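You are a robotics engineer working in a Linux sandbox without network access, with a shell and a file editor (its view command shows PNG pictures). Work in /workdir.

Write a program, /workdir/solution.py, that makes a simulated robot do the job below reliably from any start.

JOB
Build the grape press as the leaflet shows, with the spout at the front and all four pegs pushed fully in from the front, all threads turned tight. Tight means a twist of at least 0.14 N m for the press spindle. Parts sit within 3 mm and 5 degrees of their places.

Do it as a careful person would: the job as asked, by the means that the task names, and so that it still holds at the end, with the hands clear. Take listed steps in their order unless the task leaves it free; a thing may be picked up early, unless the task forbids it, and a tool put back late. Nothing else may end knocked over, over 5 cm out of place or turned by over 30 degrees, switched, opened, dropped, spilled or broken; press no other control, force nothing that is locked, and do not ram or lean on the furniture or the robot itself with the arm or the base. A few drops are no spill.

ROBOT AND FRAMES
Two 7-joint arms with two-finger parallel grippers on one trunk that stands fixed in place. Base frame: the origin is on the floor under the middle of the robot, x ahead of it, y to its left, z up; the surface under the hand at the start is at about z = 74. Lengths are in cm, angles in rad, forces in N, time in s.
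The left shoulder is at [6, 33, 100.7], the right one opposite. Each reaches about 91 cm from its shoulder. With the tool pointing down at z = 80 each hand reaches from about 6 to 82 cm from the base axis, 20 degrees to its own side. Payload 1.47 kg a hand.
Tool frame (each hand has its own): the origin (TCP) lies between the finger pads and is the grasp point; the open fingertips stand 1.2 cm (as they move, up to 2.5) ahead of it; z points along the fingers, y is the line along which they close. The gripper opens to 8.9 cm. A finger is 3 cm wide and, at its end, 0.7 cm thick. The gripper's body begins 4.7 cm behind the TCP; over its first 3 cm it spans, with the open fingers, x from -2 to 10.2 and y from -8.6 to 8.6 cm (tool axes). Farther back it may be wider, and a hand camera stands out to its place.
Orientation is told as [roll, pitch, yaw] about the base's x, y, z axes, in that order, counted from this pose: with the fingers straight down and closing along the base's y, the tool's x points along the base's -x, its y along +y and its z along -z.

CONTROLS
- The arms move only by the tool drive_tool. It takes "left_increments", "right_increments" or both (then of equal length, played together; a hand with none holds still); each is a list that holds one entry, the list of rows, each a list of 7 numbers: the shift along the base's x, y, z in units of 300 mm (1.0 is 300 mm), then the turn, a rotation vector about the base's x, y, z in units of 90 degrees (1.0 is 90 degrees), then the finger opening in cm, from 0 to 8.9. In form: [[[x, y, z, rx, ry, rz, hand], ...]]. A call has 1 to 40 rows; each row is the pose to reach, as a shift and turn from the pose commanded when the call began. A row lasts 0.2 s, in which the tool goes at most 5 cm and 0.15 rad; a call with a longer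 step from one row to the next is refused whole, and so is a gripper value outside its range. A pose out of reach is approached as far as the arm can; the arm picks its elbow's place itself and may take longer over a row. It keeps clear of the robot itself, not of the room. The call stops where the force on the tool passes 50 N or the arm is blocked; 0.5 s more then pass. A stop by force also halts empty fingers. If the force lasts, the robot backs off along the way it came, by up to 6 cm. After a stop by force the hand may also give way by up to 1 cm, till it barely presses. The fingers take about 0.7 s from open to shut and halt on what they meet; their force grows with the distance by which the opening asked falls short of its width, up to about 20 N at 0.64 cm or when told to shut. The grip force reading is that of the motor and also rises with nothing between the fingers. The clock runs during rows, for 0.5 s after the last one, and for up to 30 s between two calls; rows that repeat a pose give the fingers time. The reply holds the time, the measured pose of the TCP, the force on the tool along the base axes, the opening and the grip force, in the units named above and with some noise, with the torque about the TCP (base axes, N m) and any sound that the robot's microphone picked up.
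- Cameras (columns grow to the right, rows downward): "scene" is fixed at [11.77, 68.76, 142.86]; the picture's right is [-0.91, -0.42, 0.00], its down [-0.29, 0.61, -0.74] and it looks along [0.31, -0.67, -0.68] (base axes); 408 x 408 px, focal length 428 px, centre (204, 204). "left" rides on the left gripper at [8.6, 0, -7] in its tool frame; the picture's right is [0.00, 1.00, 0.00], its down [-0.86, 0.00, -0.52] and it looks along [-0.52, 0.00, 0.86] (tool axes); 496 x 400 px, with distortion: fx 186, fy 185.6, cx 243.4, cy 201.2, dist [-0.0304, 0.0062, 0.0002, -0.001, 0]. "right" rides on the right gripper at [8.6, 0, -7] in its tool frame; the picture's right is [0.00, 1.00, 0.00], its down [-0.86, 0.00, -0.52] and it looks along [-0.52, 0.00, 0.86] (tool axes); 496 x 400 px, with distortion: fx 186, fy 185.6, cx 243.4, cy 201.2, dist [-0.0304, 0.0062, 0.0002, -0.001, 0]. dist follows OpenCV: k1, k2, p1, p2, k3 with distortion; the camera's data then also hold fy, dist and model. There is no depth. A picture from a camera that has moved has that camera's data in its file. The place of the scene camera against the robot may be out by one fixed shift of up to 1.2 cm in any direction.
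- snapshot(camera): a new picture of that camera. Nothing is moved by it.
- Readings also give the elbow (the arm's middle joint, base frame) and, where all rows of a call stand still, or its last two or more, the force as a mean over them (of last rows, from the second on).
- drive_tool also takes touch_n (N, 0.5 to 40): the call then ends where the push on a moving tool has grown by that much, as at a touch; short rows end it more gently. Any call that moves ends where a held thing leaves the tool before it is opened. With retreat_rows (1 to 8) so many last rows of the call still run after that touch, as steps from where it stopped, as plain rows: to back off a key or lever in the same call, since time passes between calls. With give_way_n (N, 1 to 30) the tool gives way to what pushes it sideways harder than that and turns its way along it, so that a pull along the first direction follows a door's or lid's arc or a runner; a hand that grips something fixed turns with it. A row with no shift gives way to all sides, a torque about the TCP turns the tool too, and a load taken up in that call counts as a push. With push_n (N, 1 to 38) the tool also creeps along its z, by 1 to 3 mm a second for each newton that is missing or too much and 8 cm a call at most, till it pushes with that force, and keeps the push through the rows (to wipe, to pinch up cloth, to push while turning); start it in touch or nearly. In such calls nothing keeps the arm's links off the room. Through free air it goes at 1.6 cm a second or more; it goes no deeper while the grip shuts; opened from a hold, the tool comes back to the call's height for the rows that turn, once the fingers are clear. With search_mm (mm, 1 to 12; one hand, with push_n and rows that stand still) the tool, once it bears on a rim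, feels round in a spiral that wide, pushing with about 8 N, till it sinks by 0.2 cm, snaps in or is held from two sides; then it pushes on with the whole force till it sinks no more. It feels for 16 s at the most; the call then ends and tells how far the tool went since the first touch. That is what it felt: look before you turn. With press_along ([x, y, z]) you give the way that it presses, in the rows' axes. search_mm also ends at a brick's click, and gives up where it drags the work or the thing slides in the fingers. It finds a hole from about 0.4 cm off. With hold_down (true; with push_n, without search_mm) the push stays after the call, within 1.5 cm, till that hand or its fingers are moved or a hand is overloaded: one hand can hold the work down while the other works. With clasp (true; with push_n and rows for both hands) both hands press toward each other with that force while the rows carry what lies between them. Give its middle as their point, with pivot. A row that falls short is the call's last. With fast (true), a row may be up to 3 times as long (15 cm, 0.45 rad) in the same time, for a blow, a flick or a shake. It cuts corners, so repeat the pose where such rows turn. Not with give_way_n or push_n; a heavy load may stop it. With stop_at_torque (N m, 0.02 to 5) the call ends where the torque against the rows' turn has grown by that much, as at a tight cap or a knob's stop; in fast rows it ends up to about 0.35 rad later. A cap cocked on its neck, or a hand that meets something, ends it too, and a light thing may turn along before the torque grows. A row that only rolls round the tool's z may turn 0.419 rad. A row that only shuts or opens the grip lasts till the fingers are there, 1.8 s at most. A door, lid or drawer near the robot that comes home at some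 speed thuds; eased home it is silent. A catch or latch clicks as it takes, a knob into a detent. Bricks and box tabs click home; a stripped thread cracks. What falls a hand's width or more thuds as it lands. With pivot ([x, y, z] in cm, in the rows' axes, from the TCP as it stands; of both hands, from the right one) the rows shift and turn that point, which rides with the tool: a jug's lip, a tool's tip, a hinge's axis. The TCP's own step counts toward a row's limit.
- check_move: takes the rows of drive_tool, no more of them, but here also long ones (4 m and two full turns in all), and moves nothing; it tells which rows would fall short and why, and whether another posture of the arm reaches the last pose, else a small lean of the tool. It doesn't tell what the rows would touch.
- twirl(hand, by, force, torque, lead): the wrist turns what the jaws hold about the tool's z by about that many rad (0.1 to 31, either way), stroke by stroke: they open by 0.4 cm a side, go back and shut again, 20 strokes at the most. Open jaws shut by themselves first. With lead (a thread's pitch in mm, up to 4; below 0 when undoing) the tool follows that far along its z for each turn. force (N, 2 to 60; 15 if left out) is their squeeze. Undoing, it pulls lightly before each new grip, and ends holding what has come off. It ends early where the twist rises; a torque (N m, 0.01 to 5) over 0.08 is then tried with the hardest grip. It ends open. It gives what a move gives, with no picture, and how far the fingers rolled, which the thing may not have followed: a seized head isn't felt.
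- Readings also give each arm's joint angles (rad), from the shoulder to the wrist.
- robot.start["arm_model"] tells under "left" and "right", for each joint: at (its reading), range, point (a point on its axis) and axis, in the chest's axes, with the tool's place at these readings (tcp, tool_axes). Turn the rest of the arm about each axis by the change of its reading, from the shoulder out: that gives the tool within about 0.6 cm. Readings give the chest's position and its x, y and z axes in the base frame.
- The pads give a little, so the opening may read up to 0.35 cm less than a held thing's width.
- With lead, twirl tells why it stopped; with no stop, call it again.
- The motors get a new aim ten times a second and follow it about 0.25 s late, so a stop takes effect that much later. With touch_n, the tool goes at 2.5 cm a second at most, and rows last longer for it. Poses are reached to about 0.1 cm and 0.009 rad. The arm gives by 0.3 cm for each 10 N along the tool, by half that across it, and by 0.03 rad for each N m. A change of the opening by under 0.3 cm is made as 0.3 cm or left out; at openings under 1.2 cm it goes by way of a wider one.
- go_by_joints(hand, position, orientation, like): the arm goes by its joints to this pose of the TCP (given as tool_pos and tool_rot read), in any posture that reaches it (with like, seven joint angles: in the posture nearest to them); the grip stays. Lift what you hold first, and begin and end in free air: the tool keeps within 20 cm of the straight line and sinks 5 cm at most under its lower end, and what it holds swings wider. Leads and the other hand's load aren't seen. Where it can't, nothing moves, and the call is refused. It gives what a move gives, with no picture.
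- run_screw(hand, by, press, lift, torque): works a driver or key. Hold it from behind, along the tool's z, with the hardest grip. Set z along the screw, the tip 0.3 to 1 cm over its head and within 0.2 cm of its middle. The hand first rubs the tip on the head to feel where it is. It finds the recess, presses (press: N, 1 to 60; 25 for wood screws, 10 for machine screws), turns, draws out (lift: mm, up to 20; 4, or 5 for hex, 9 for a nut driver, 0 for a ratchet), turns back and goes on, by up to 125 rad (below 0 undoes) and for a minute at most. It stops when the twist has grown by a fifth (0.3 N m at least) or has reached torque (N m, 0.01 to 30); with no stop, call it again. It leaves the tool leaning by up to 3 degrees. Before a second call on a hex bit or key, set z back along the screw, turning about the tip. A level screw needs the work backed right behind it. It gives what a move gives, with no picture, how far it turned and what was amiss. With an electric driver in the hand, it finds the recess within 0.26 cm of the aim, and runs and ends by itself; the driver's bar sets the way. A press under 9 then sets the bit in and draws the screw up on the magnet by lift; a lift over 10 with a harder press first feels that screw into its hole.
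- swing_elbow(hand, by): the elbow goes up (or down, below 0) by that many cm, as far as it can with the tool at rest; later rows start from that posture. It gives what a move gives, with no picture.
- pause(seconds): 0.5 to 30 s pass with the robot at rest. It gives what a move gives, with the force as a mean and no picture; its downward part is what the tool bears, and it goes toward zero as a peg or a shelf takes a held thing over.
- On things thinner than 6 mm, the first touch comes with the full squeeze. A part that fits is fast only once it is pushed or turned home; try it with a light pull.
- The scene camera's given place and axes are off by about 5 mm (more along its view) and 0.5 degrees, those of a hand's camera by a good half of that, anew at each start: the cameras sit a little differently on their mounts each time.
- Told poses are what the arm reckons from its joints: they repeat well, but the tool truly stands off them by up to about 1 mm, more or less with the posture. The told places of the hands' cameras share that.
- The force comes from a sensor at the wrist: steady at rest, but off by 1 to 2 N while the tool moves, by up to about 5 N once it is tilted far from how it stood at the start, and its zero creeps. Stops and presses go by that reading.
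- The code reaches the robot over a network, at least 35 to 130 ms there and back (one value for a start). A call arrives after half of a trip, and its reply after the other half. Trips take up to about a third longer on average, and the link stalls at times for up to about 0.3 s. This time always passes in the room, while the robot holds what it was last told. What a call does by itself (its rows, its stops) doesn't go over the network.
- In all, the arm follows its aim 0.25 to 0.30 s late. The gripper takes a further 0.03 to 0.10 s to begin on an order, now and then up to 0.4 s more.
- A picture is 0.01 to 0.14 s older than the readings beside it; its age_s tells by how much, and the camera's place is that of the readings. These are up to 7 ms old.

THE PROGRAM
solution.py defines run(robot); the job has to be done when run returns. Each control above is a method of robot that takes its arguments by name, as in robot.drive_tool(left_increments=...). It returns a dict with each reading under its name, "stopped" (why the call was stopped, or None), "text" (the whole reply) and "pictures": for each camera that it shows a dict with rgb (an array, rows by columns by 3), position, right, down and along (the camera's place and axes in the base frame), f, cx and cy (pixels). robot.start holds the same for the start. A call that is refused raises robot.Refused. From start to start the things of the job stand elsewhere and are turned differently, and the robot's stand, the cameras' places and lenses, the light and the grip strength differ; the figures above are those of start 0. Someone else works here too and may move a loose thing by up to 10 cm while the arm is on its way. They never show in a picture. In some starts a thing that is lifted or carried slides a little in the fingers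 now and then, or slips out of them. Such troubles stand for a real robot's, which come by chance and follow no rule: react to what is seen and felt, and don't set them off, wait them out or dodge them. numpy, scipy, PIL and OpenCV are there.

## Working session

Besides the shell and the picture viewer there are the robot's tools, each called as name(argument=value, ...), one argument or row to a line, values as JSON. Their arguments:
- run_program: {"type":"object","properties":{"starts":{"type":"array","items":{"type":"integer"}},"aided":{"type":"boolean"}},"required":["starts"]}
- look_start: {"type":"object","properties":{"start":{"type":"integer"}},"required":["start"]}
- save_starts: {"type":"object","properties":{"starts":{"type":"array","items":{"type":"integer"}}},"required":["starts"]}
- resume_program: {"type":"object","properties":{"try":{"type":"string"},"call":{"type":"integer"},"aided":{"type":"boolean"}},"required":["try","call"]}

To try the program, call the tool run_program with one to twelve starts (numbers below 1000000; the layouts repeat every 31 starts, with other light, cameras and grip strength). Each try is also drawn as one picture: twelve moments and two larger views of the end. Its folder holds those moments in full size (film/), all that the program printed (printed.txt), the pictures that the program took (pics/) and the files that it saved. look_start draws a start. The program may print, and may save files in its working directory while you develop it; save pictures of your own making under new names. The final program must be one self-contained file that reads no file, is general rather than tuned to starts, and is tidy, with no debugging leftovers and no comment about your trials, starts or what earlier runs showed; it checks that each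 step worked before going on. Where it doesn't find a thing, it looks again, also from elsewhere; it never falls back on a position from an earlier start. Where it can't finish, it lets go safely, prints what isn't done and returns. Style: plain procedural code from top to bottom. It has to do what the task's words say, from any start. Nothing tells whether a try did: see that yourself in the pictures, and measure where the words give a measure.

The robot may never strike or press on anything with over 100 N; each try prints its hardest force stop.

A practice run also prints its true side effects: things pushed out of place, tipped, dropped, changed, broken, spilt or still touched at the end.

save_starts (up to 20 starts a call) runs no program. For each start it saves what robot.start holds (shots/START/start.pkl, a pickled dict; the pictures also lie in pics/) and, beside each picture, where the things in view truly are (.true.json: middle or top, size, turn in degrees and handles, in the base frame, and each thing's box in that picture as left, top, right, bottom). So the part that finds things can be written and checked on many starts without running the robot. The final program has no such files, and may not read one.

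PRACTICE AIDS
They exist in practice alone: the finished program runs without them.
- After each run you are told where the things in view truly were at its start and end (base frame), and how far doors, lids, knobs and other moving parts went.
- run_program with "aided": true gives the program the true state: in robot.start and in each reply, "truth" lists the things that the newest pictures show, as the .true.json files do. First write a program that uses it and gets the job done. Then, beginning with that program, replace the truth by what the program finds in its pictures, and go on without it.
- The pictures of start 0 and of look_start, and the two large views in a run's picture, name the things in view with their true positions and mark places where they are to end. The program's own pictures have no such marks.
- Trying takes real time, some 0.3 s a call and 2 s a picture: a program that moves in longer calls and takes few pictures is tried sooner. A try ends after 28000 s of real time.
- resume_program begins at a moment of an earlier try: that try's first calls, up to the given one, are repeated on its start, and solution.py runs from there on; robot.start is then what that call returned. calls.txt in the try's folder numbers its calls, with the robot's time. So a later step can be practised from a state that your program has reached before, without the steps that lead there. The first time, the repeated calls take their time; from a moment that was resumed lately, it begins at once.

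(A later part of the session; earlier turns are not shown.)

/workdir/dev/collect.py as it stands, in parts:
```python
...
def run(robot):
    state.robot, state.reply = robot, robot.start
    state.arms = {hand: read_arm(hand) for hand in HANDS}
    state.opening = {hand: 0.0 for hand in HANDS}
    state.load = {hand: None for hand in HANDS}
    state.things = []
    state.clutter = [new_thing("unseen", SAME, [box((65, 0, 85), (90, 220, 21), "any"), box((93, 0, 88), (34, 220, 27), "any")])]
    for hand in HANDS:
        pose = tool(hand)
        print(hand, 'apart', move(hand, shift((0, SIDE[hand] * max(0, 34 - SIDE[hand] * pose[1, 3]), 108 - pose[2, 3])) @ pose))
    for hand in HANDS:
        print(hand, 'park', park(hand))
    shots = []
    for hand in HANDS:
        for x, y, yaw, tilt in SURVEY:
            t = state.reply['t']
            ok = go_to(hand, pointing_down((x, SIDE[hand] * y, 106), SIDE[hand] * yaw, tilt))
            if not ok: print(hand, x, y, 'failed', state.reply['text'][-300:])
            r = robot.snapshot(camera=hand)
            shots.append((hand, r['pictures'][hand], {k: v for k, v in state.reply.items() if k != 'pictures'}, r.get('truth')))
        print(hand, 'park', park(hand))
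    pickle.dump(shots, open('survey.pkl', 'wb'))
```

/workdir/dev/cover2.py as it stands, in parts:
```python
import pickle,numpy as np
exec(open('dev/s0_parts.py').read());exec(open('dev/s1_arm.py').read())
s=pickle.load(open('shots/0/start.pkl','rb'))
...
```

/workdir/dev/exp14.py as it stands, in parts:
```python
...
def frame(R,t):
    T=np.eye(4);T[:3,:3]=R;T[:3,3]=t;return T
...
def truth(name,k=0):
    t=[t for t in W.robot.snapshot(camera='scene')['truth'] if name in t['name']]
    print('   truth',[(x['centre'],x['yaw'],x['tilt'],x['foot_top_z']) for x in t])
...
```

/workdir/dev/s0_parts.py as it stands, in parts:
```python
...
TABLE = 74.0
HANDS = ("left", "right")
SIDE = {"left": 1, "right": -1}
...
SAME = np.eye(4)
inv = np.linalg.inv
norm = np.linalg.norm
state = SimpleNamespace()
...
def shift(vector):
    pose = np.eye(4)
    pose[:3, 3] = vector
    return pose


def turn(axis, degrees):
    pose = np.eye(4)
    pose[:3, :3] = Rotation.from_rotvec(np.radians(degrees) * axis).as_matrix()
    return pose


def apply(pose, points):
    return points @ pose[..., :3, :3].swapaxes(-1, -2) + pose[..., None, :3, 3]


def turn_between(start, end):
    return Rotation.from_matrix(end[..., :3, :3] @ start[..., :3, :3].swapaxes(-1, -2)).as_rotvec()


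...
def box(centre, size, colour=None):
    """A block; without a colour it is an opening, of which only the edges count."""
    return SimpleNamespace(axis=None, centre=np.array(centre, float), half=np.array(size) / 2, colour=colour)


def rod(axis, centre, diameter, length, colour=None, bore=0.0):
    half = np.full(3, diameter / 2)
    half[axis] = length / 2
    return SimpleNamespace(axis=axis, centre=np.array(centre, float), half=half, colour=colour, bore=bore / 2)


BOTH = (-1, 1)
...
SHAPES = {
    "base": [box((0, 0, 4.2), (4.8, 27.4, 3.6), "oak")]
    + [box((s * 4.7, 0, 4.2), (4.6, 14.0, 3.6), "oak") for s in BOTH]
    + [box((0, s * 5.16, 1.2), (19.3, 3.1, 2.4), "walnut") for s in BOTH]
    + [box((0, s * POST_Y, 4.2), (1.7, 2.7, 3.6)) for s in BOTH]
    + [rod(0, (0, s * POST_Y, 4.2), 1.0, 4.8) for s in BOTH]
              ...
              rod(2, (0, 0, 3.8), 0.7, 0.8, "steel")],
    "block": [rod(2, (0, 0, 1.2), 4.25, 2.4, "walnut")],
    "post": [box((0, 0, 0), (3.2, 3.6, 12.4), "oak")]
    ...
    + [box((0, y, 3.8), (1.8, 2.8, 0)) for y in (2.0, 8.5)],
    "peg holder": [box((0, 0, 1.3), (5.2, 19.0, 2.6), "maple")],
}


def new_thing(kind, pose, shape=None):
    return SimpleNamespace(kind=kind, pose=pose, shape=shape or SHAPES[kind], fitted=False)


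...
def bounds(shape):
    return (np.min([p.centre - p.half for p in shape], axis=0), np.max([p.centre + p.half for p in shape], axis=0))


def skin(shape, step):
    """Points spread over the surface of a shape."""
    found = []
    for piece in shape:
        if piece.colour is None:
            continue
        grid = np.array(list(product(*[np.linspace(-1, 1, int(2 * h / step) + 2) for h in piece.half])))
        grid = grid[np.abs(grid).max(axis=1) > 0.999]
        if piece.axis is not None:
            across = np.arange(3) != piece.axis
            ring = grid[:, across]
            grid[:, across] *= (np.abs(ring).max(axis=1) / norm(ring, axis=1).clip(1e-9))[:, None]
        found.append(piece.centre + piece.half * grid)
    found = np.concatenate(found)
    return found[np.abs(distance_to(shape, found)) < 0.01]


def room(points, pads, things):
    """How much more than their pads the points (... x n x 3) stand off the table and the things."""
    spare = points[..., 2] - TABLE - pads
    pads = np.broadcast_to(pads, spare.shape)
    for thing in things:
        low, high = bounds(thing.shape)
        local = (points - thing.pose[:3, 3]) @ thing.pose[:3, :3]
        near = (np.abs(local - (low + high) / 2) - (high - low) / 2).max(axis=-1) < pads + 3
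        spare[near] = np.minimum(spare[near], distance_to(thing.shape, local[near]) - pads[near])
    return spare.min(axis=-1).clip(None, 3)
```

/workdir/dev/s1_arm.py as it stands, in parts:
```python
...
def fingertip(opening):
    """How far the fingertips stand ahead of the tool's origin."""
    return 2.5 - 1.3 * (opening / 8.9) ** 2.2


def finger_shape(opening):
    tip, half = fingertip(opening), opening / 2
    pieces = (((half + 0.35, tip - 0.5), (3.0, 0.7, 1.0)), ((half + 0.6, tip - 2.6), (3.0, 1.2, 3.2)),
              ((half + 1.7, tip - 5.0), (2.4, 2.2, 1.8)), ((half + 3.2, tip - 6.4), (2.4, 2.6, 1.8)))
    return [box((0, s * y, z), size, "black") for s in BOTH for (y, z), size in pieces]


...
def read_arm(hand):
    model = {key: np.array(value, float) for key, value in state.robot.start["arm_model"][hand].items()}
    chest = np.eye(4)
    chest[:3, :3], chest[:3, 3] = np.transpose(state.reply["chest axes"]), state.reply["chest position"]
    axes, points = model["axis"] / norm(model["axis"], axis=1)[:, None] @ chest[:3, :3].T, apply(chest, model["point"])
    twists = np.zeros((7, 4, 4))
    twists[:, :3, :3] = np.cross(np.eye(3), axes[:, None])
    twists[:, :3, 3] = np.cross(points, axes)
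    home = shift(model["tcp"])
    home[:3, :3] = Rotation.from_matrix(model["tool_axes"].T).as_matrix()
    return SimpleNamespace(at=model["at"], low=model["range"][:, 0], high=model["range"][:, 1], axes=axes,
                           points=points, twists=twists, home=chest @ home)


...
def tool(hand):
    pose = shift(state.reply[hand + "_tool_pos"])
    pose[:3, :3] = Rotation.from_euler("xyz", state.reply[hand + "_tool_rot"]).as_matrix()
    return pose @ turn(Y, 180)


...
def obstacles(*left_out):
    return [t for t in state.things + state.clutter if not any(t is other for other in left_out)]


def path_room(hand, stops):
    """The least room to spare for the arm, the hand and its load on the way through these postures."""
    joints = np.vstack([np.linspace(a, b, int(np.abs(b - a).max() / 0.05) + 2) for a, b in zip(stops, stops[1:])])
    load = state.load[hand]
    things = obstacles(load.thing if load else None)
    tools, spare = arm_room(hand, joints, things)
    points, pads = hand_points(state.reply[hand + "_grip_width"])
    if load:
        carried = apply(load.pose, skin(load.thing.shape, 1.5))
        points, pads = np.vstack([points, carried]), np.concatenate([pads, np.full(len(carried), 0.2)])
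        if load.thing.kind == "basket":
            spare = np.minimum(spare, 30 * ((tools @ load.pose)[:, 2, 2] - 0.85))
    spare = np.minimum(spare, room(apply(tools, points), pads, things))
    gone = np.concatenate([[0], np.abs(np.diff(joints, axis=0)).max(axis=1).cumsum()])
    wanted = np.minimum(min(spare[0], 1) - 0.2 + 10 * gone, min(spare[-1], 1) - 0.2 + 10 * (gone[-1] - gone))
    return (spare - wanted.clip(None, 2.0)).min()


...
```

View /workdir/tmp/a.png

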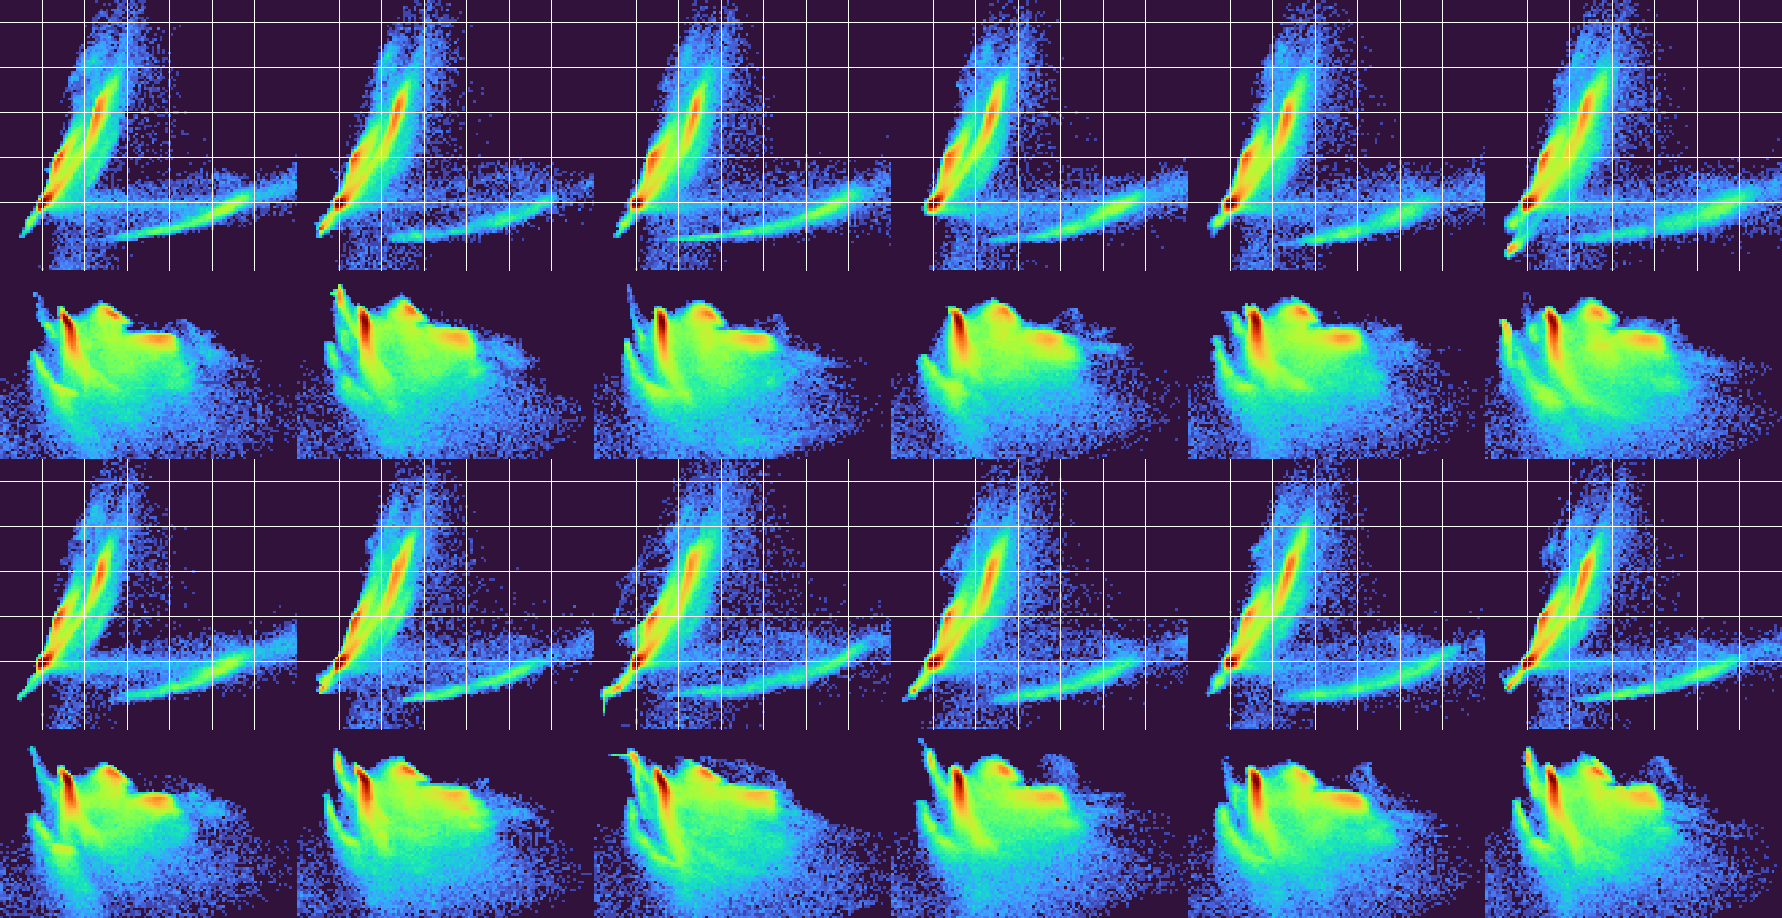

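```bash
cd /workdir && python - <<'E'
s=open('dev/s0_parts.py').read()
s=s.replace('''    "peg holder": [box((0, 0, 1.3), (5.2, 19.0, 2.6), "maple")],
''','''    "peg holder": [box((0, 0, 1.3), (5.2, 19.0, 2.6), "maple")],
    "leaflet": [box((0.1, 0, 14.85), (0.2, 42.0, 29.7), "white")],
''')
s=s.replace('''    "block": [rod(2, (0, 0, 1.2), 4.25, 2.4, "walnut")],''','''    "block": [rod(2, (0, 0, 1.2), 4.25, 2.4, "walnut")],''')
s=s.replace('''def new_thing(kind, pose, shape=None):
    return SimpleNamespace(kind=kind, pose=pose, shape=shape or SHAPES[kind], fitted=False)
''','''# the ways in which each thing can lie on the table, and the turns that leave it looking the same
LYING = turn(Y, 90)
RESTS = {kind: [SAME] for kind in SHAPES}
RESTS["post"] = [shift(1.6 * Z) @ LYING, shift(1.8 * Z) @ turn(X, 90), shift(9.7 * Z)]
RESTS["spindle"] = [SAME, shift(0.68 * Z) @ turn(Y, 83.5)]
RESTS["peg"] = [shift(0.9 * Z) @ turn(Y, 93)]
RESTS["leaflet"] = [turn(Y, 26.8)]
ROUND = ("basket", "plate", "block", "peg")
ALIKE = {kind: [SAME] for kind in SHAPES}
ALIKE.update({kind: [SAME, turn(Z, 180)] for kind in ("base", "beam", "spindle", "peg holder")})
ALIKE["post"] = [SAME, turn(X, 180), turn(Y, 180), turn(Z, 180)]


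def new_thing(kind, pose):
    return SimpleNamespace(kind=kind, pose=pose, shape=SHAPES[kind], fitted=False)
''')
s=s.replace('''def skin(shape, step):
    """Points spread over the surface of a shape."""
    found = []
''','''def middle(thing):
    return apply(thing.pose, np.mean(bounds(thing.shape), axis=0))[0]


def grown(shape, by):
    return [SimpleNamespace(**{**vars(p), "half": (p.half + by).clip(0.1), "bore": 0}) for p in shape if p.colour]


def skin(shape, step):
    """Points spread over the surface of a shape."""
    found = []
''')
s=s.replace('''    spare = points[..., 2] - TABLE - pads
''','''    cells = np.floor((points - CORNER) / CLUTTER_CELL).astype(int).clip(0, np.array(state.clutter.shape) - 1)
    spare = np.minimum(points[..., 2] - TABLE, state.clutter[cells[..., 0], cells[..., 1], cells[..., 2]]) - pads
''')
s=s.replace('''HANDS = (''','''CORNER, FAR_CORNER = np.array([14.0, -80.0, TABLE]), np.array([96.0, 80.0, TABLE + 36])
CELL, CLUTTER_CELL = 0.5, 1.0
HANDS = (''',1)
s=s.replace('off the table and the things."""','off the table, the clutter and the things."""')
open('dev/s0_parts.py','w').write(s)
s=open('dev/s1_arm.py').read()
s=s.replace("state.things + state.clutter if","state.things if")
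open('dev/s1_arm.py','w').write(s)
E
cat > dev/s2_see.py <<'E'

# ---------------------------------------------------------------- pictures

# Colours relative to the table top, as (yellowness, redness, brightness): the mean and the spread of each shade.
SHADES = (("table", (0, 0, 0), (0.03, 0.02, 0.2)), ("table", (0.04, 0.005, -0.5), (0.05, 0.025, 0.3)),
          ("table", (0.12, 0.01, -1.0), (0.07, 0.04, 0.3)),
          ("maple", (0.21, -0.035, 0.08), (0.06, 0.025, 0.18)), ("maple", (0.32, -0.04, -0.35), (0.09, 0.035, 0.3)),
          ("oak", (0.42, 0.04, -0.35), (0.08, 0.035, 0.2)), ("oak", (0.5, 0.04, -0.8), (0.12, 0.05, 0.3)),
          ("walnut", (0.22, 0.16, -1.0), (0.12, 0.07, 0.4)), ("red", (-0.05, 0.8, -1.0), (0.1, 0.25, 0.4)),
          ("white", (-0.1, -0.02, 0.2), (0.05, 0.03, 0.3)), ("white", (-0.1, -0.02, -0.3), (0.05, 0.03, 0.3)),
          ("clay", (0.38, 0.22, -0.15), (0.12, 0.09, 0.3)), ("green", (0.2, -0.6, -0.5), (0.2, 0.25, 0.5)),
          ("dark", (-0.1, 0.02, -1.3), (0.15, 0.1, 0.5)))
COLOURS = ("table", "maple", "oak", "walnut", "red", "white", "clay", "green", "dark")
PALETTE = {kind: {p.colour for p in shape if p.colour in COLOURS} for kind, shape in SHAPES.items()}
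PALETTE.update({"basket": {"maple", "dark"}, "block": {"walnut", "white"}, "leaflet": {"white"}})


def camera(view):
    """The camera's axes (as rows) and place, with what has been learnt of how it sits on its mount."""
    mount = state.mounts[view.hand]
    return Rotation.from_rotvec(mount[3:]).as_matrix() @ view.axes, view.place + mount[:3] @ view.axes


def project(view, points):
    """Pixels of the points, and the points in the camera's frame."""
    axes, place = camera(view)
    local = (points - place) @ axes.T
    x, y = np.moveaxis(local[..., :2] / local[..., 2:].clip(0.5), -1, 0)
    k1, k2, p1, p2, k3 = view.lens
    r2 = (x * x + y * y).clip(None, 4)
    gain = 1 + r2 * (k1 + r2 * (k2 + r2 * k3))
    bent = [x * gain + 2 * p1 * x * y + p2 * (r2 + 2 * x * x), y * gain + p1 * (r2 + 2 * y * y) + 2 * p2 * x * y]
    return np.stack(bent, axis=-1) * view.focal + view.centre, local


def pixel_index(view, points):
    """For each point its pixel in the flattened picture; 0, which is never free, where it isn't in view."""
    pixels, local = project(view, points)
    height, width = view.free.shape
    column, row = np.moveaxis(np.rint(pixels).astype(np.int32), -1, 0)
    index = (row * width + column) * ((local[..., 2] > 2) & (column >= 0) & (column < width) & (row >= 0) & (row < height))
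    return index * view.free.ravel()[index]


def silhouette(view, shape, pose):
    mask = np.zeros(view.free.shape, np.uint8)
    for piece in shape:
        pixels, local = project(view, apply(pose, skin([piece], 1.5)))
        if (local[:, 2] > 2).all():
            cv2.fillConvexPoly(mask, cv2.convexHull(np.rint(pixels).astype(np.int32)), 1)
    return mask > 0


def read_view(hand, picture):
    rgb = picture["rgb"].astype(np.float32)
    red, green, blue = cv2.split(np.log(cv2.GaussianBlur(rgb, (0, 0), 0.7) + 8))
    view = SimpleNamespace(
        hand=hand, place=np.array(picture["position"], float), lens=np.array(picture["dist"], float),
        axes=Rotation.from_matrix([picture["right"], picture["down"], picture["along"]]).as_matrix(),
        focal=np.array([picture["f"], picture["fy"]]), centre=np.array([picture["cx"], picture["cy"]]),
        contrast=cv2.GaussianBlur(cv2.cvtColor(rgb / 255, cv2.COLOR_RGB2Lab) * np.float32([1, 1.5, 1.5]), (0, 0), 0.6),
        tint=cv2.merge([green - blue, red - green - 0.55 * (green - blue), green]), free=np.zeros(green.shape, bool))
    view.free[4:-4, 4:-4] = True
    view.free[int(view.centre[1] + 0.68 * view.focal[1]):] = False
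    opening = state.reply[hand + "_grip_width"]
    links = [box((0, s * (opening / 2 + 3), fingertip(opening) - 6), (2.4, 5.0, 2.0), "black") for s in BOTH]
    view.free &= ~silhouette(view, grown(finger_shape(opening) + links, 0.3), tool(hand))
    return view


def snapshot(hand):
    return read_view(hand, state.robot.snapshot(camera=hand)["pictures"][hand])


def table_tint(views):
    """The commonest colour that these pictures show on the middle of the table."""
    spots = np.array([(x, y, TABLE) for x in range(32, 66) for y in range(-55, 55)])
    indices = [pixel_index(view, spots) for view in views]
    seen = np.vstack([view.tint.reshape(-1, 3)[index[index > 0]] for view, index in zip(views, indices)])
    tint = np.median(seen, axis=0)
    for _ in range(8):
        tint = np.average(seen, axis=0, weights=np.exp(-(((seen - tint) / (0.06, 0.04, 0.3)) ** 2).sum(axis=1)))
    return tint


def colours(view):
    """For each colour, how likely each pixel of the flattened picture is to show it."""
    if not hasattr(view, "colours"):
        tint = (view.tint.reshape(-1, 3) - state.tints[view.hand]).astype(np.float32)
        odds = {name: np.zeros(len(tint), np.float32) for name in COLOURS}
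        for name, mean, spread in SHADES:
            odds[name] += (1 + (((tint - np.float32(mean)) / np.float32(spread)) ** 2).sum(axis=1) / 6) ** -4.5 \
                / np.prod(spread)
        total = sum(odds.values())
        view.colours = {name: (value / total).astype(np.float16) for name, value in odds.items()}
    return view.colours


# ---------------------------------------------------------------- fitting shapes to the edges in pictures

def outline(shape, eye, step):
    """Points on a shape's edges and on its outline as seen from the eye, their directions, and each one's line."""
    lines = []
    for piece in shape:
        along = [np.linspace(-1, 1, max(2, int(2 * h / step))) * max(0.3, 1 - 0.25 / max(h, 0.01)) for h in piece.half]
        if piece.axis is None:
            for a, s, t in product(range(3), BOTH, BOTH):
                if piece.half[a] > 0.2:
                    lines.append((piece, np.outer(along[a], SAME[a, :3]) + s * SAME[(a + 1) % 3, :3]
                                  + t * SAME[(a + 2) % 3, :3], SAME[a, :3]))
            continue
        axis, u, v = (SAME[(piece.axis + k) % 3, :3] for k in range(3))
        radius, to_eye = piece.half @ u, eye - piece.centre
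        angles = np.linspace(0, 2 * np.pi, max(12, int(6.3 * radius / step)), endpoint=False)[:, None]
        ring, tangent = np.cos(angles) * u + np.sin(angles) * v, np.cos(angles) * v - np.sin(angles) * u
        lines += [(piece, ring + s * axis, tangent) for s in (BOTH if piece.half @ axis else (1,))]
        if piece.colour and np.hypot(to_eye @ u, to_eye @ v) > radius:
            for s in BOTH:
                angle = np.arctan2(to_eye @ v, to_eye @ u) + s * np.arccos(radius / np.hypot(to_eye @ u, to_eye @ v))
                lines.append((piece, np.outer(along[piece.axis], axis) + np.cos(angle) * u + np.sin(angle) * v, axis))
    return (np.vstack([piece.centre + piece.half * unit for piece, unit, _ in lines]),
            np.vstack([np.broadcast_to(direction, unit.shape) for _, unit, direction in lines]),
            np.concatenate([np.full(len(unit), k) for k, (_, unit, _) in enumerate(lines)]))


def hidden(thing, eye, points):
    """Which of the points the thing hides from the eye."""
    eye = (eye - thing.pose[:3, 3]) @ thing.pose[:3, :3]
    rays = (points - thing.pose[:3, 3]) @ thing.pose[:3, :3] - eye + 1e-9
    covered = np.zeros(len(points), bool)
    for piece in thing.shape:
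        if piece.colour is None:
            continue
        half, start = piece.half - 0.04, eye - piece.centre
        a, b = (-half - start) / rays, (half - start) / rays
        enter, leave = np.minimum(a, b).max(axis=1), np.maximum(a, b).min(axis=1)
        if piece.axis is not None:
            across = np.arange(3) != piece.axis
            square, mixed = (rays[:, across] ** 2).sum(axis=1), rays[:, across] @ start[across]
            root = np.sqrt((mixed ** 2 - square * (start[across] @ start[across] - half[piece.axis - 1] ** 2)).clip(0))
            enter, leave = np.maximum(enter, (-mixed - root) / square), np.minimum(leave, (-mixed + root) / square)
        covered |= (enter < leave) & (enter < 1) & (leave > 0)
    return covered


def in_sight(view, thing, points):
    """Which of these points on the thing the picture shows, given all that is known to be in the way."""
    eye = camera(view)[1]
    shown = pixel_index(view, points) > 0
    shown[shown] = ~hidden(thing, eye, points[shown])
    to_thing = middle(thing) - eye
    for other in obstacles(thing):
        to_other = middle(other) - eye
        apart = norm(np.cross(to_other, to_thing)) / norm(to_thing)
        if shown.any() and apart < SIZE[other.kind] + SIZE[thing.kind]:
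            shown[shown] = ~hidden(other, eye, points[shown])
    return shown


SIZE = {kind: norm(np.subtract(*bounds(shape))) / 2 for kind, shape in SHAPES.items()}


def visible_edges(view, thing):
    """The edge points, in the thing's frame, that the picture should show on their own, and their normals in it."""
    eye = apply(inv(thing.pose), camera(view)[1])[0]
    points, directions, lines = outline(thing.shape, eye, max(0.3, norm(middle(thing) - camera(view)[1]) / 60))
    shown = in_sight(view, thing, apply(thing.pose, points))
    points, directions, lines = points[shown], directions[shown], lines[shown]
    pixels, local = project(view, apply(thing.pose, points))
    tangents = project(view, apply(thing.pose, points + 0.05 * directions))[0] - pixels
    lengths = norm(tangents, axis=1)
    normals = tangents[:, ::-1] * (-1, 1) / lengths[:, None].clip(1e-9)
    usable = lengths > 0.015 * view.focal[0] / local[:, 2]
    i, j = cKDTree(pixels).query_pairs(6, output_type="ndarray").T
    gap = np.abs(((pixels[i] - pixels[j]) * normals[i]).sum(axis=1))
    crowded = (lines[i] != lines[j]) & (np.abs((normals[i] * normals[j]).sum(axis=1)) > 0.9) & (gap > 0.02) & (gap < 2.5)
    usable[i[crowded]] = usable[j[crowded]] = False
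    return points[usable], normals[usable]


def find_edges(view, pixels, normals, reach):
    """How far along each normal the picture has an edge, and how strong that is (0 to 1)."""
    steps = np.arange(-reach - 1, reach + 1.01, 0.5)
    profile = 0
    for aside in (-1.2, 0, 1.2):
        spots = (pixels + aside * normals[:, ::-1] * (1, -1))[:, None] + steps[:, None] * normals[:, None]
        profile = profile + cv2.remap(view.contrast, spots.astype(np.float32), None, cv2.INTER_LINEAR,
                                      borderMode=cv2.BORDER_REPLICATE) / 3
    slope, steps = norm(profile[:, 2:] - profile[:, :-2], axis=2), steps[2:-2]
    before, here, after = slope[:, :-2], slope[:, 1:-1], slope[:, 2:]
    merit = np.where((here >= before) & (here > after), here.clip(None, 15) * np.exp(-(steps / reach) ** 2), 0)
    best = np.arange(len(pixels)), merit.argmax(axis=1)
    bend = (before[best] - 2 * here[best] + after[best]).clip(None, -1e-6)
    strength = np.where(merit[best] > 0, ((here[best] - 1.5) / 5).clip(0, 1), 0)
    return np.where(strength > 0, steps[best[1]] + 0.25 * (before[best] - after[best]) / bend, 0), strength


def leeway(travel, degrees, axes=np.eye(3)):
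    """The stiffness of a belief that a pose is right within so many cm along and degrees about the axes."""
    both = np.kron(np.eye(2), axes)
    return both @ np.diag(np.concatenate([np.broadcast_to(travel, 3), np.radians(np.broadcast_to(degrees, 3))]) ** -2.0) @ both.T


ON_TABLE = leeway((2, 2, 0.005), (0.02, 0.02, 15))
ANYHOW = leeway(1.5, 12)
MOUNT = leeway(0.3, 0.4)


def fit(things, views, beliefs, reaches, calibrate=False):
    """Moves the things till their edges lie on those in the pictures; with calibrate, the cameras' mounts too."""
    size = 6 * len(things) + 12
    moved = np.zeros(size)
    moved[-12:] = np.concatenate([state.mounts[hand] for hand in HANDS]) * calibrate
    stiffness = np.zeros((size, size))
    for k, belief in enumerate(list(beliefs) + [MOUNT] * 2):
        stiffness[6 * k:6 * k + 6, 6 * k:6 * k + 6] = belief
    for step, reach in enumerate(reaches):
        if step % 2 == 0:
            edges = [(k, view, *visible_edges(view, thing)) for k, thing in enumerate(things) for view in views
                     if norm(middle(thing) - view.place) < 70 and np.dot(middle(thing) - view.place, view.axes[2]) > 0]
        slopes, offsets, weights = [np.zeros((0, size))], [[]], [[]]
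        for k, view, points, normals in edges:
            if len(points) == 0:
                continue
            world = apply(things[k].pose, points)
            pixels, local = project(view, world)
            offset, strength = find_edges(view, pixels, normals, reach)
            pull = np.c_[normals, -(normals * local[:, :2]).sum(axis=1) / local[:, 2]] * view.focal[0] / local[:, 2:]
            push = pull @ camera(view)[0]
            slope = np.zeros((len(points), size))
            slope[:, 6 * k:6 * k + 6] = np.c_[push, np.cross(world - middle(things[k]), push)]
            if calibrate:
                column = size - 12 + 6 * HANDS.index(view.hand)
                slope[:, column:column + 6] = np.c_[-pull, np.cross(local, pull)]
            slopes.append(slope)
            offsets.append(offset)
            weights.append(strength * min(0.5, 40 / len(points)))
        slopes, offsets, weights = np.vstack(slopes), np.concatenate(offsets), np.concatenate(weights)
        change = np.zeros(size)
        for scale in (1.0, 0.6, 0.4, 0.3, 0.25):
            weighted = slopes.T * (weights / (1 + ((offsets - slopes @ change) / (scale * reach)) ** 2))
            change = np.linalg.solve(weighted @ slopes + stiffness, weighted @ offsets - stiffness @ moved)
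        moved += change
        for k, thing in enumerate(things):
            centre, spin = middle(thing), np.eye(4)
            spin[:3, :3] = Rotation.from_rotvec(change[6 * k + 3:6 * k + 6]).as_matrix()
            thing.pose = shift(centre + change[6 * k:6 * k + 3]) @ spin @ shift(-centre) @ thing.pose
        if calibrate:
            state.mounts = dict(zip(HANDS, moved[-12:].reshape(2, 6).copy()))


def likeness(thing, views):
    """How well the pictures show the thing where it is thought to be: in its edges and in its colours (0 to 1)."""
    edges, tints = [[0.0] * 4], [[0.0] * 2]
    surface = apply(thing.pose, skin(thing.shape, 0.7))
    for view in views:
        points, normals = visible_edges(view, thing)
        if len(points):
            offset, strength = find_edges(view, project(view, apply(thing.pose, points))[0], normals, 3)
            edges.append(strength * np.exp(-(offset / 1.2) ** 2))
            index = pixel_index(view, surface[in_sight(view, thing, surface)])
            tints.append(sum(colours(view)[name][index] for name in PALETTE[thing.kind]))
    return np.concatenate(edges).mean(), np.concatenate(tints).mean()

E
cat > dev/s3_find.py <<'E'

# ---------------------------------------------------------------- finding the things on the table

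GRID = tuple(((FAR_CORNER - CORNER - 10 * Z) / CELL).astype(int))


def cell_centres(cells):
    return (np.stack(np.unravel_index(cells, GRID), axis=-1) + 0.5) * CELL + CORNER


def carve(views):
    """The cells of space through which the table isn't seen, and where each picture shows them."""
    cells = np.arange(np.prod(GRID))
    centres, votes = cell_centres(cells), np.zeros(len(cells), np.float32)
    for view in views:
        index = pixel_index(view, centres)
        votes += np.where(index > 0, colours(view)["table"][index] - np.float32(0.3), 0)
        keep = votes < 1.5
        cells, centres, votes = cells[keep], centres[keep], votes[keep]
    indices = np.array([pixel_index(view, centres) for view in views])
    keep = (indices > 0).sum(axis=0) > 1
    return SimpleNamespace(cells=cells[keep], indices=indices[:, keep], views=views,
                           spoken_for=[{name: np.zeros(view.free.size, bool) for name in COLOURS} for view in views])


def speak_for(space, thing):
    """Marks the thing's own colours in its outline as explained, so that they don't count for another thing."""
    for view, marks in zip(space.views, space.spoken_for):
        mask = silhouette(view, grown(thing.shape, 0.3), thing.pose).ravel()
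        for name in COLOURS[1:] if thing.kind == "leaflet" else PALETTE[thing.kind]:
            marks[name] |= mask


def evidence(space, palette):
    """For each cell, from -1 to 1, how well the pictures agree that it is filled with these colours."""
    total = np.zeros(len(space.cells), np.float32)
    for view, index, marks in zip(space.views, space.indices, space.spoken_for):
        vote = np.zeros(view.free.size, np.float32)
        for name, share in colours(view).items():
            if name in palette:
                vote += share * ~marks[name]
            else:
                vote -= share * np.float32(1.0 if name in ("table", "white", "clay") else 0.3)
        vote[0] = 0
        total += vote[index]
    volume = np.full(np.prod(GRID), -0.8, np.float32)
    volume[space.cells] = total / ((space.indices > 0).sum(axis=0) + 1)
    return volume


def stances(kind, anyhow):
    """The turns in which a thing is looked for: as it rests on the table or, with anyhow, also leaning."""
    if not anyhow:
        yaws = [0] if kind in ROUND[:3] else range(0, 360 if len(ALIKE[kind]) == 1 or kind == "spindle" else 180, 5)
        return [turn(Z, yaw) @ rest for rest in RESTS[kind] for yaw in yaws]
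    rolls = (0,) if kind in ROUND else (0, 45, 90, 135)
    return [turn(Z, yaw) @ turn(Y, lean) @ turn(Z, roll) for lean in range(0, 91 if kind == "post" else 181, 10)
            for yaw in np.linspace(0, 360, 1 + int(35 * np.sin(np.radians(lean))), endpoint=False) for roll in rolls]


def proposals(kind, volume, anyhow, count):
    """The poses in which the thing's shape best fills the cells of its colours."""
    shape, centre = SHAPES[kind], np.mean(bounds(SHAPES[kind]), axis=0)
    rng = np.random.default_rng(0)
    core = rng.permutation(skin(grown(shape, -0.3), 0.5))[:60 if anyhow else 120] - centre
    halo = rng.permutation(skin(grown(shape, 1.2), 0.7))[:80] - centre
    strides = np.array([GRID[1] * GRID[2], GRID[2], 1])
    filled = np.flatnonzero(volume > 0.15)
    found = []
    for stance in stances(kind, anyhow):
        inner, outer = core @ stance[:3, :3].T, halo @ stance[:3, :3].T
        level = apply(stance, centre)[0, 2]
        cells = filled if anyhow else filled[filled % GRID[2] == int(level / CELL)]
        for points, keep in ((inner[:8], 400), (inner, 30)):
            scores = volume.take(cells[:, None] + np.rint(points / CELL).astype(int) @ strides, mode="clip").mean(axis=1)
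            best = np.argsort(-scores)[:keep]
            cells, scores = cells[best], scores[best]
        outer = outer[outer[:, 2] < inner[:, 2].max()]
        scores -= 0.5 * volume.take(cells[:, None] + np.rint(outer / CELL).astype(int) @ strides, mode="clip").clip(0).mean(axis=1)
        for k in np.argsort(-scores)[:6]:
            place = cell_centres(cells[k])
            found.append((scores[k], place if anyhow else np.array([*place[:2], TABLE + level]), stance))
    chosen = []
    for score, place, stance in sorted(found, key=lambda item: -item[0]):
        pose = shift(place - stance[:3, :3] @ centre - stance[:3, 3]) @ stance
        if score > 0 and len(chosen) < count and all(not near(kind, pose, other, 1.5, 20) for _, other in chosen):
            chosen.append((score, pose))
    return chosen


def offset(kind, pose, other):
    """How far, in cm and in degrees, a thing in this pose is from looking like one in the other."""
    centre = np.mean(bounds(SHAPES[kind]), axis=0)
    if kind in ROUND:
        angle = np.arccos(np.clip(pose[:3, 2] @ other[:3, 2], -1, 1))
    else:
        angle = min(norm(turn_between(pose @ alike, other)) for alike in ALIKE[kind])
    return norm(apply(pose, centre) - apply(other, centre)), np.degrees(angle)


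def near(kind, pose, other, travel, degrees):
    distance, angle = offset(kind, pose, other)
    return distance < travel and angle < degrees


def best_views(thing, views, count):
    """The nearest pictures that show most of the thing."""
    points = apply(thing.pose, skin(thing.shape, 2.0))
    merit = [(pixel_index(view, points) > 0).mean() ** 2 / norm(view.place - middle(thing)) for view in views]
    return [views[k] for k in np.argsort(merit)[::-1][:count] if merit[k] > 0]


def try_pose(kind, pose, belief, views):
    thing = new_thing(kind, pose)
    views = best_views(thing, views, 6)
    fit([thing], views, [belief], (5, 4, 3, 2.5))
    return thing, likeness(thing, views)

E
cat > dev/offl.py <<'E'
import pickle,sys,time
for f in('s0_parts','s1_arm','s2_see','s3_find'): exec(compile(open(f'/workdir/dev/{f}.py').read(),f,'exec'))
def load(n,skip=()):
    sh=pickle.load(open(f'/workdir/data/s{n}.pkl','rb'))
    state.mounts={h:np.zeros(6) for h in HANDS};state.things=[];views=[];truth={}
    for k,(h,p,r,t) in enumerate(sh):
        for x in t or []: truth[(x['name'],tuple(x['centre']))]=x
        if k%10 in skip: continue
        state.reply=r;v=read_view(h,p);v.rgb=p['rgb'];views.append(v)
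    state.tints={h:table_tint([v for v in views if v.hand==h]) for h in HANDS}
    return views,list(truth.values())
NAMES={'must pan':'pan','grape basket':'basket','pressing plate':'plate','thrust block':'block','press beam':'beam','press post':'post','walnut peg':'peg','press spindle':'spindle','peg holder':'peg holder','post holder':'post holder','press leaflet':'leaflet'}
PAINT=dict(table=(128,128,128),maple=(120,255,255),oak=(0,140,255),walnut=(20,50,110),red=(0,0,255),white=(255,255,255),clay=(255,0,255),green=(0,200,0),dark=(90,0,0))
def paint(v):
    return (sum(colours(v)[n].astype(np.float32)[:,None]*np.float32(c) for n,c in PAINT.items()).reshape(*v.free.shape,3)*(0.4+0.6*v.free[...,None])).astype(np.uint8)
def overlay(v,things,s=2):
    im=cv2.resize(v.rgb[:,:,::-1],None,fx=s,fy=s,interpolation=cv2.INTER_CUBIC).copy()
    im[cv2.resize((~v.free).astype(np.uint8),None,fx=s,fy=s,interpolation=0)>0]//=np.uint8([1,2,2])
    for t in things:
        p,n=visible_edges(v,t)
        for q in project(v,apply(t.pose,p))[0]: cv2.circle(im,(int(((q[0]+.5)*s-.5)*16),int(((q[1]+.5)*s-.5)*16)),14,(255,255,0),-1,cv2.LINE_AA,4)
    return im
def mont(ims,cols,out='/workdir/tmp/a.png'):
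    ims=list(ims)
    while len(ims)%cols: ims.append(np.zeros_like(ims[0]))
    cv2.imwrite(out,np.vstack([np.hstack(ims[i:i+cols]) for i in range(0,len(ims),cols)]))
E
cat > dev/t1.py <<'E'
exec(open('/workdir/dev/offl.py').read())
ims=[]
for n,ks in((6,(5,8,17)),(18,(7,9,14)),(9,(6,10,18))):
    t=time.time();V,tr=load(n);print(time.time()-t)
    ims+=[paint(V[k])[:345] for k in ks]
mont(ims,3)
E
python dev/t1.py
```

```text
0.2385103702545166
0.22453022003173828
0.14141511917114258
```

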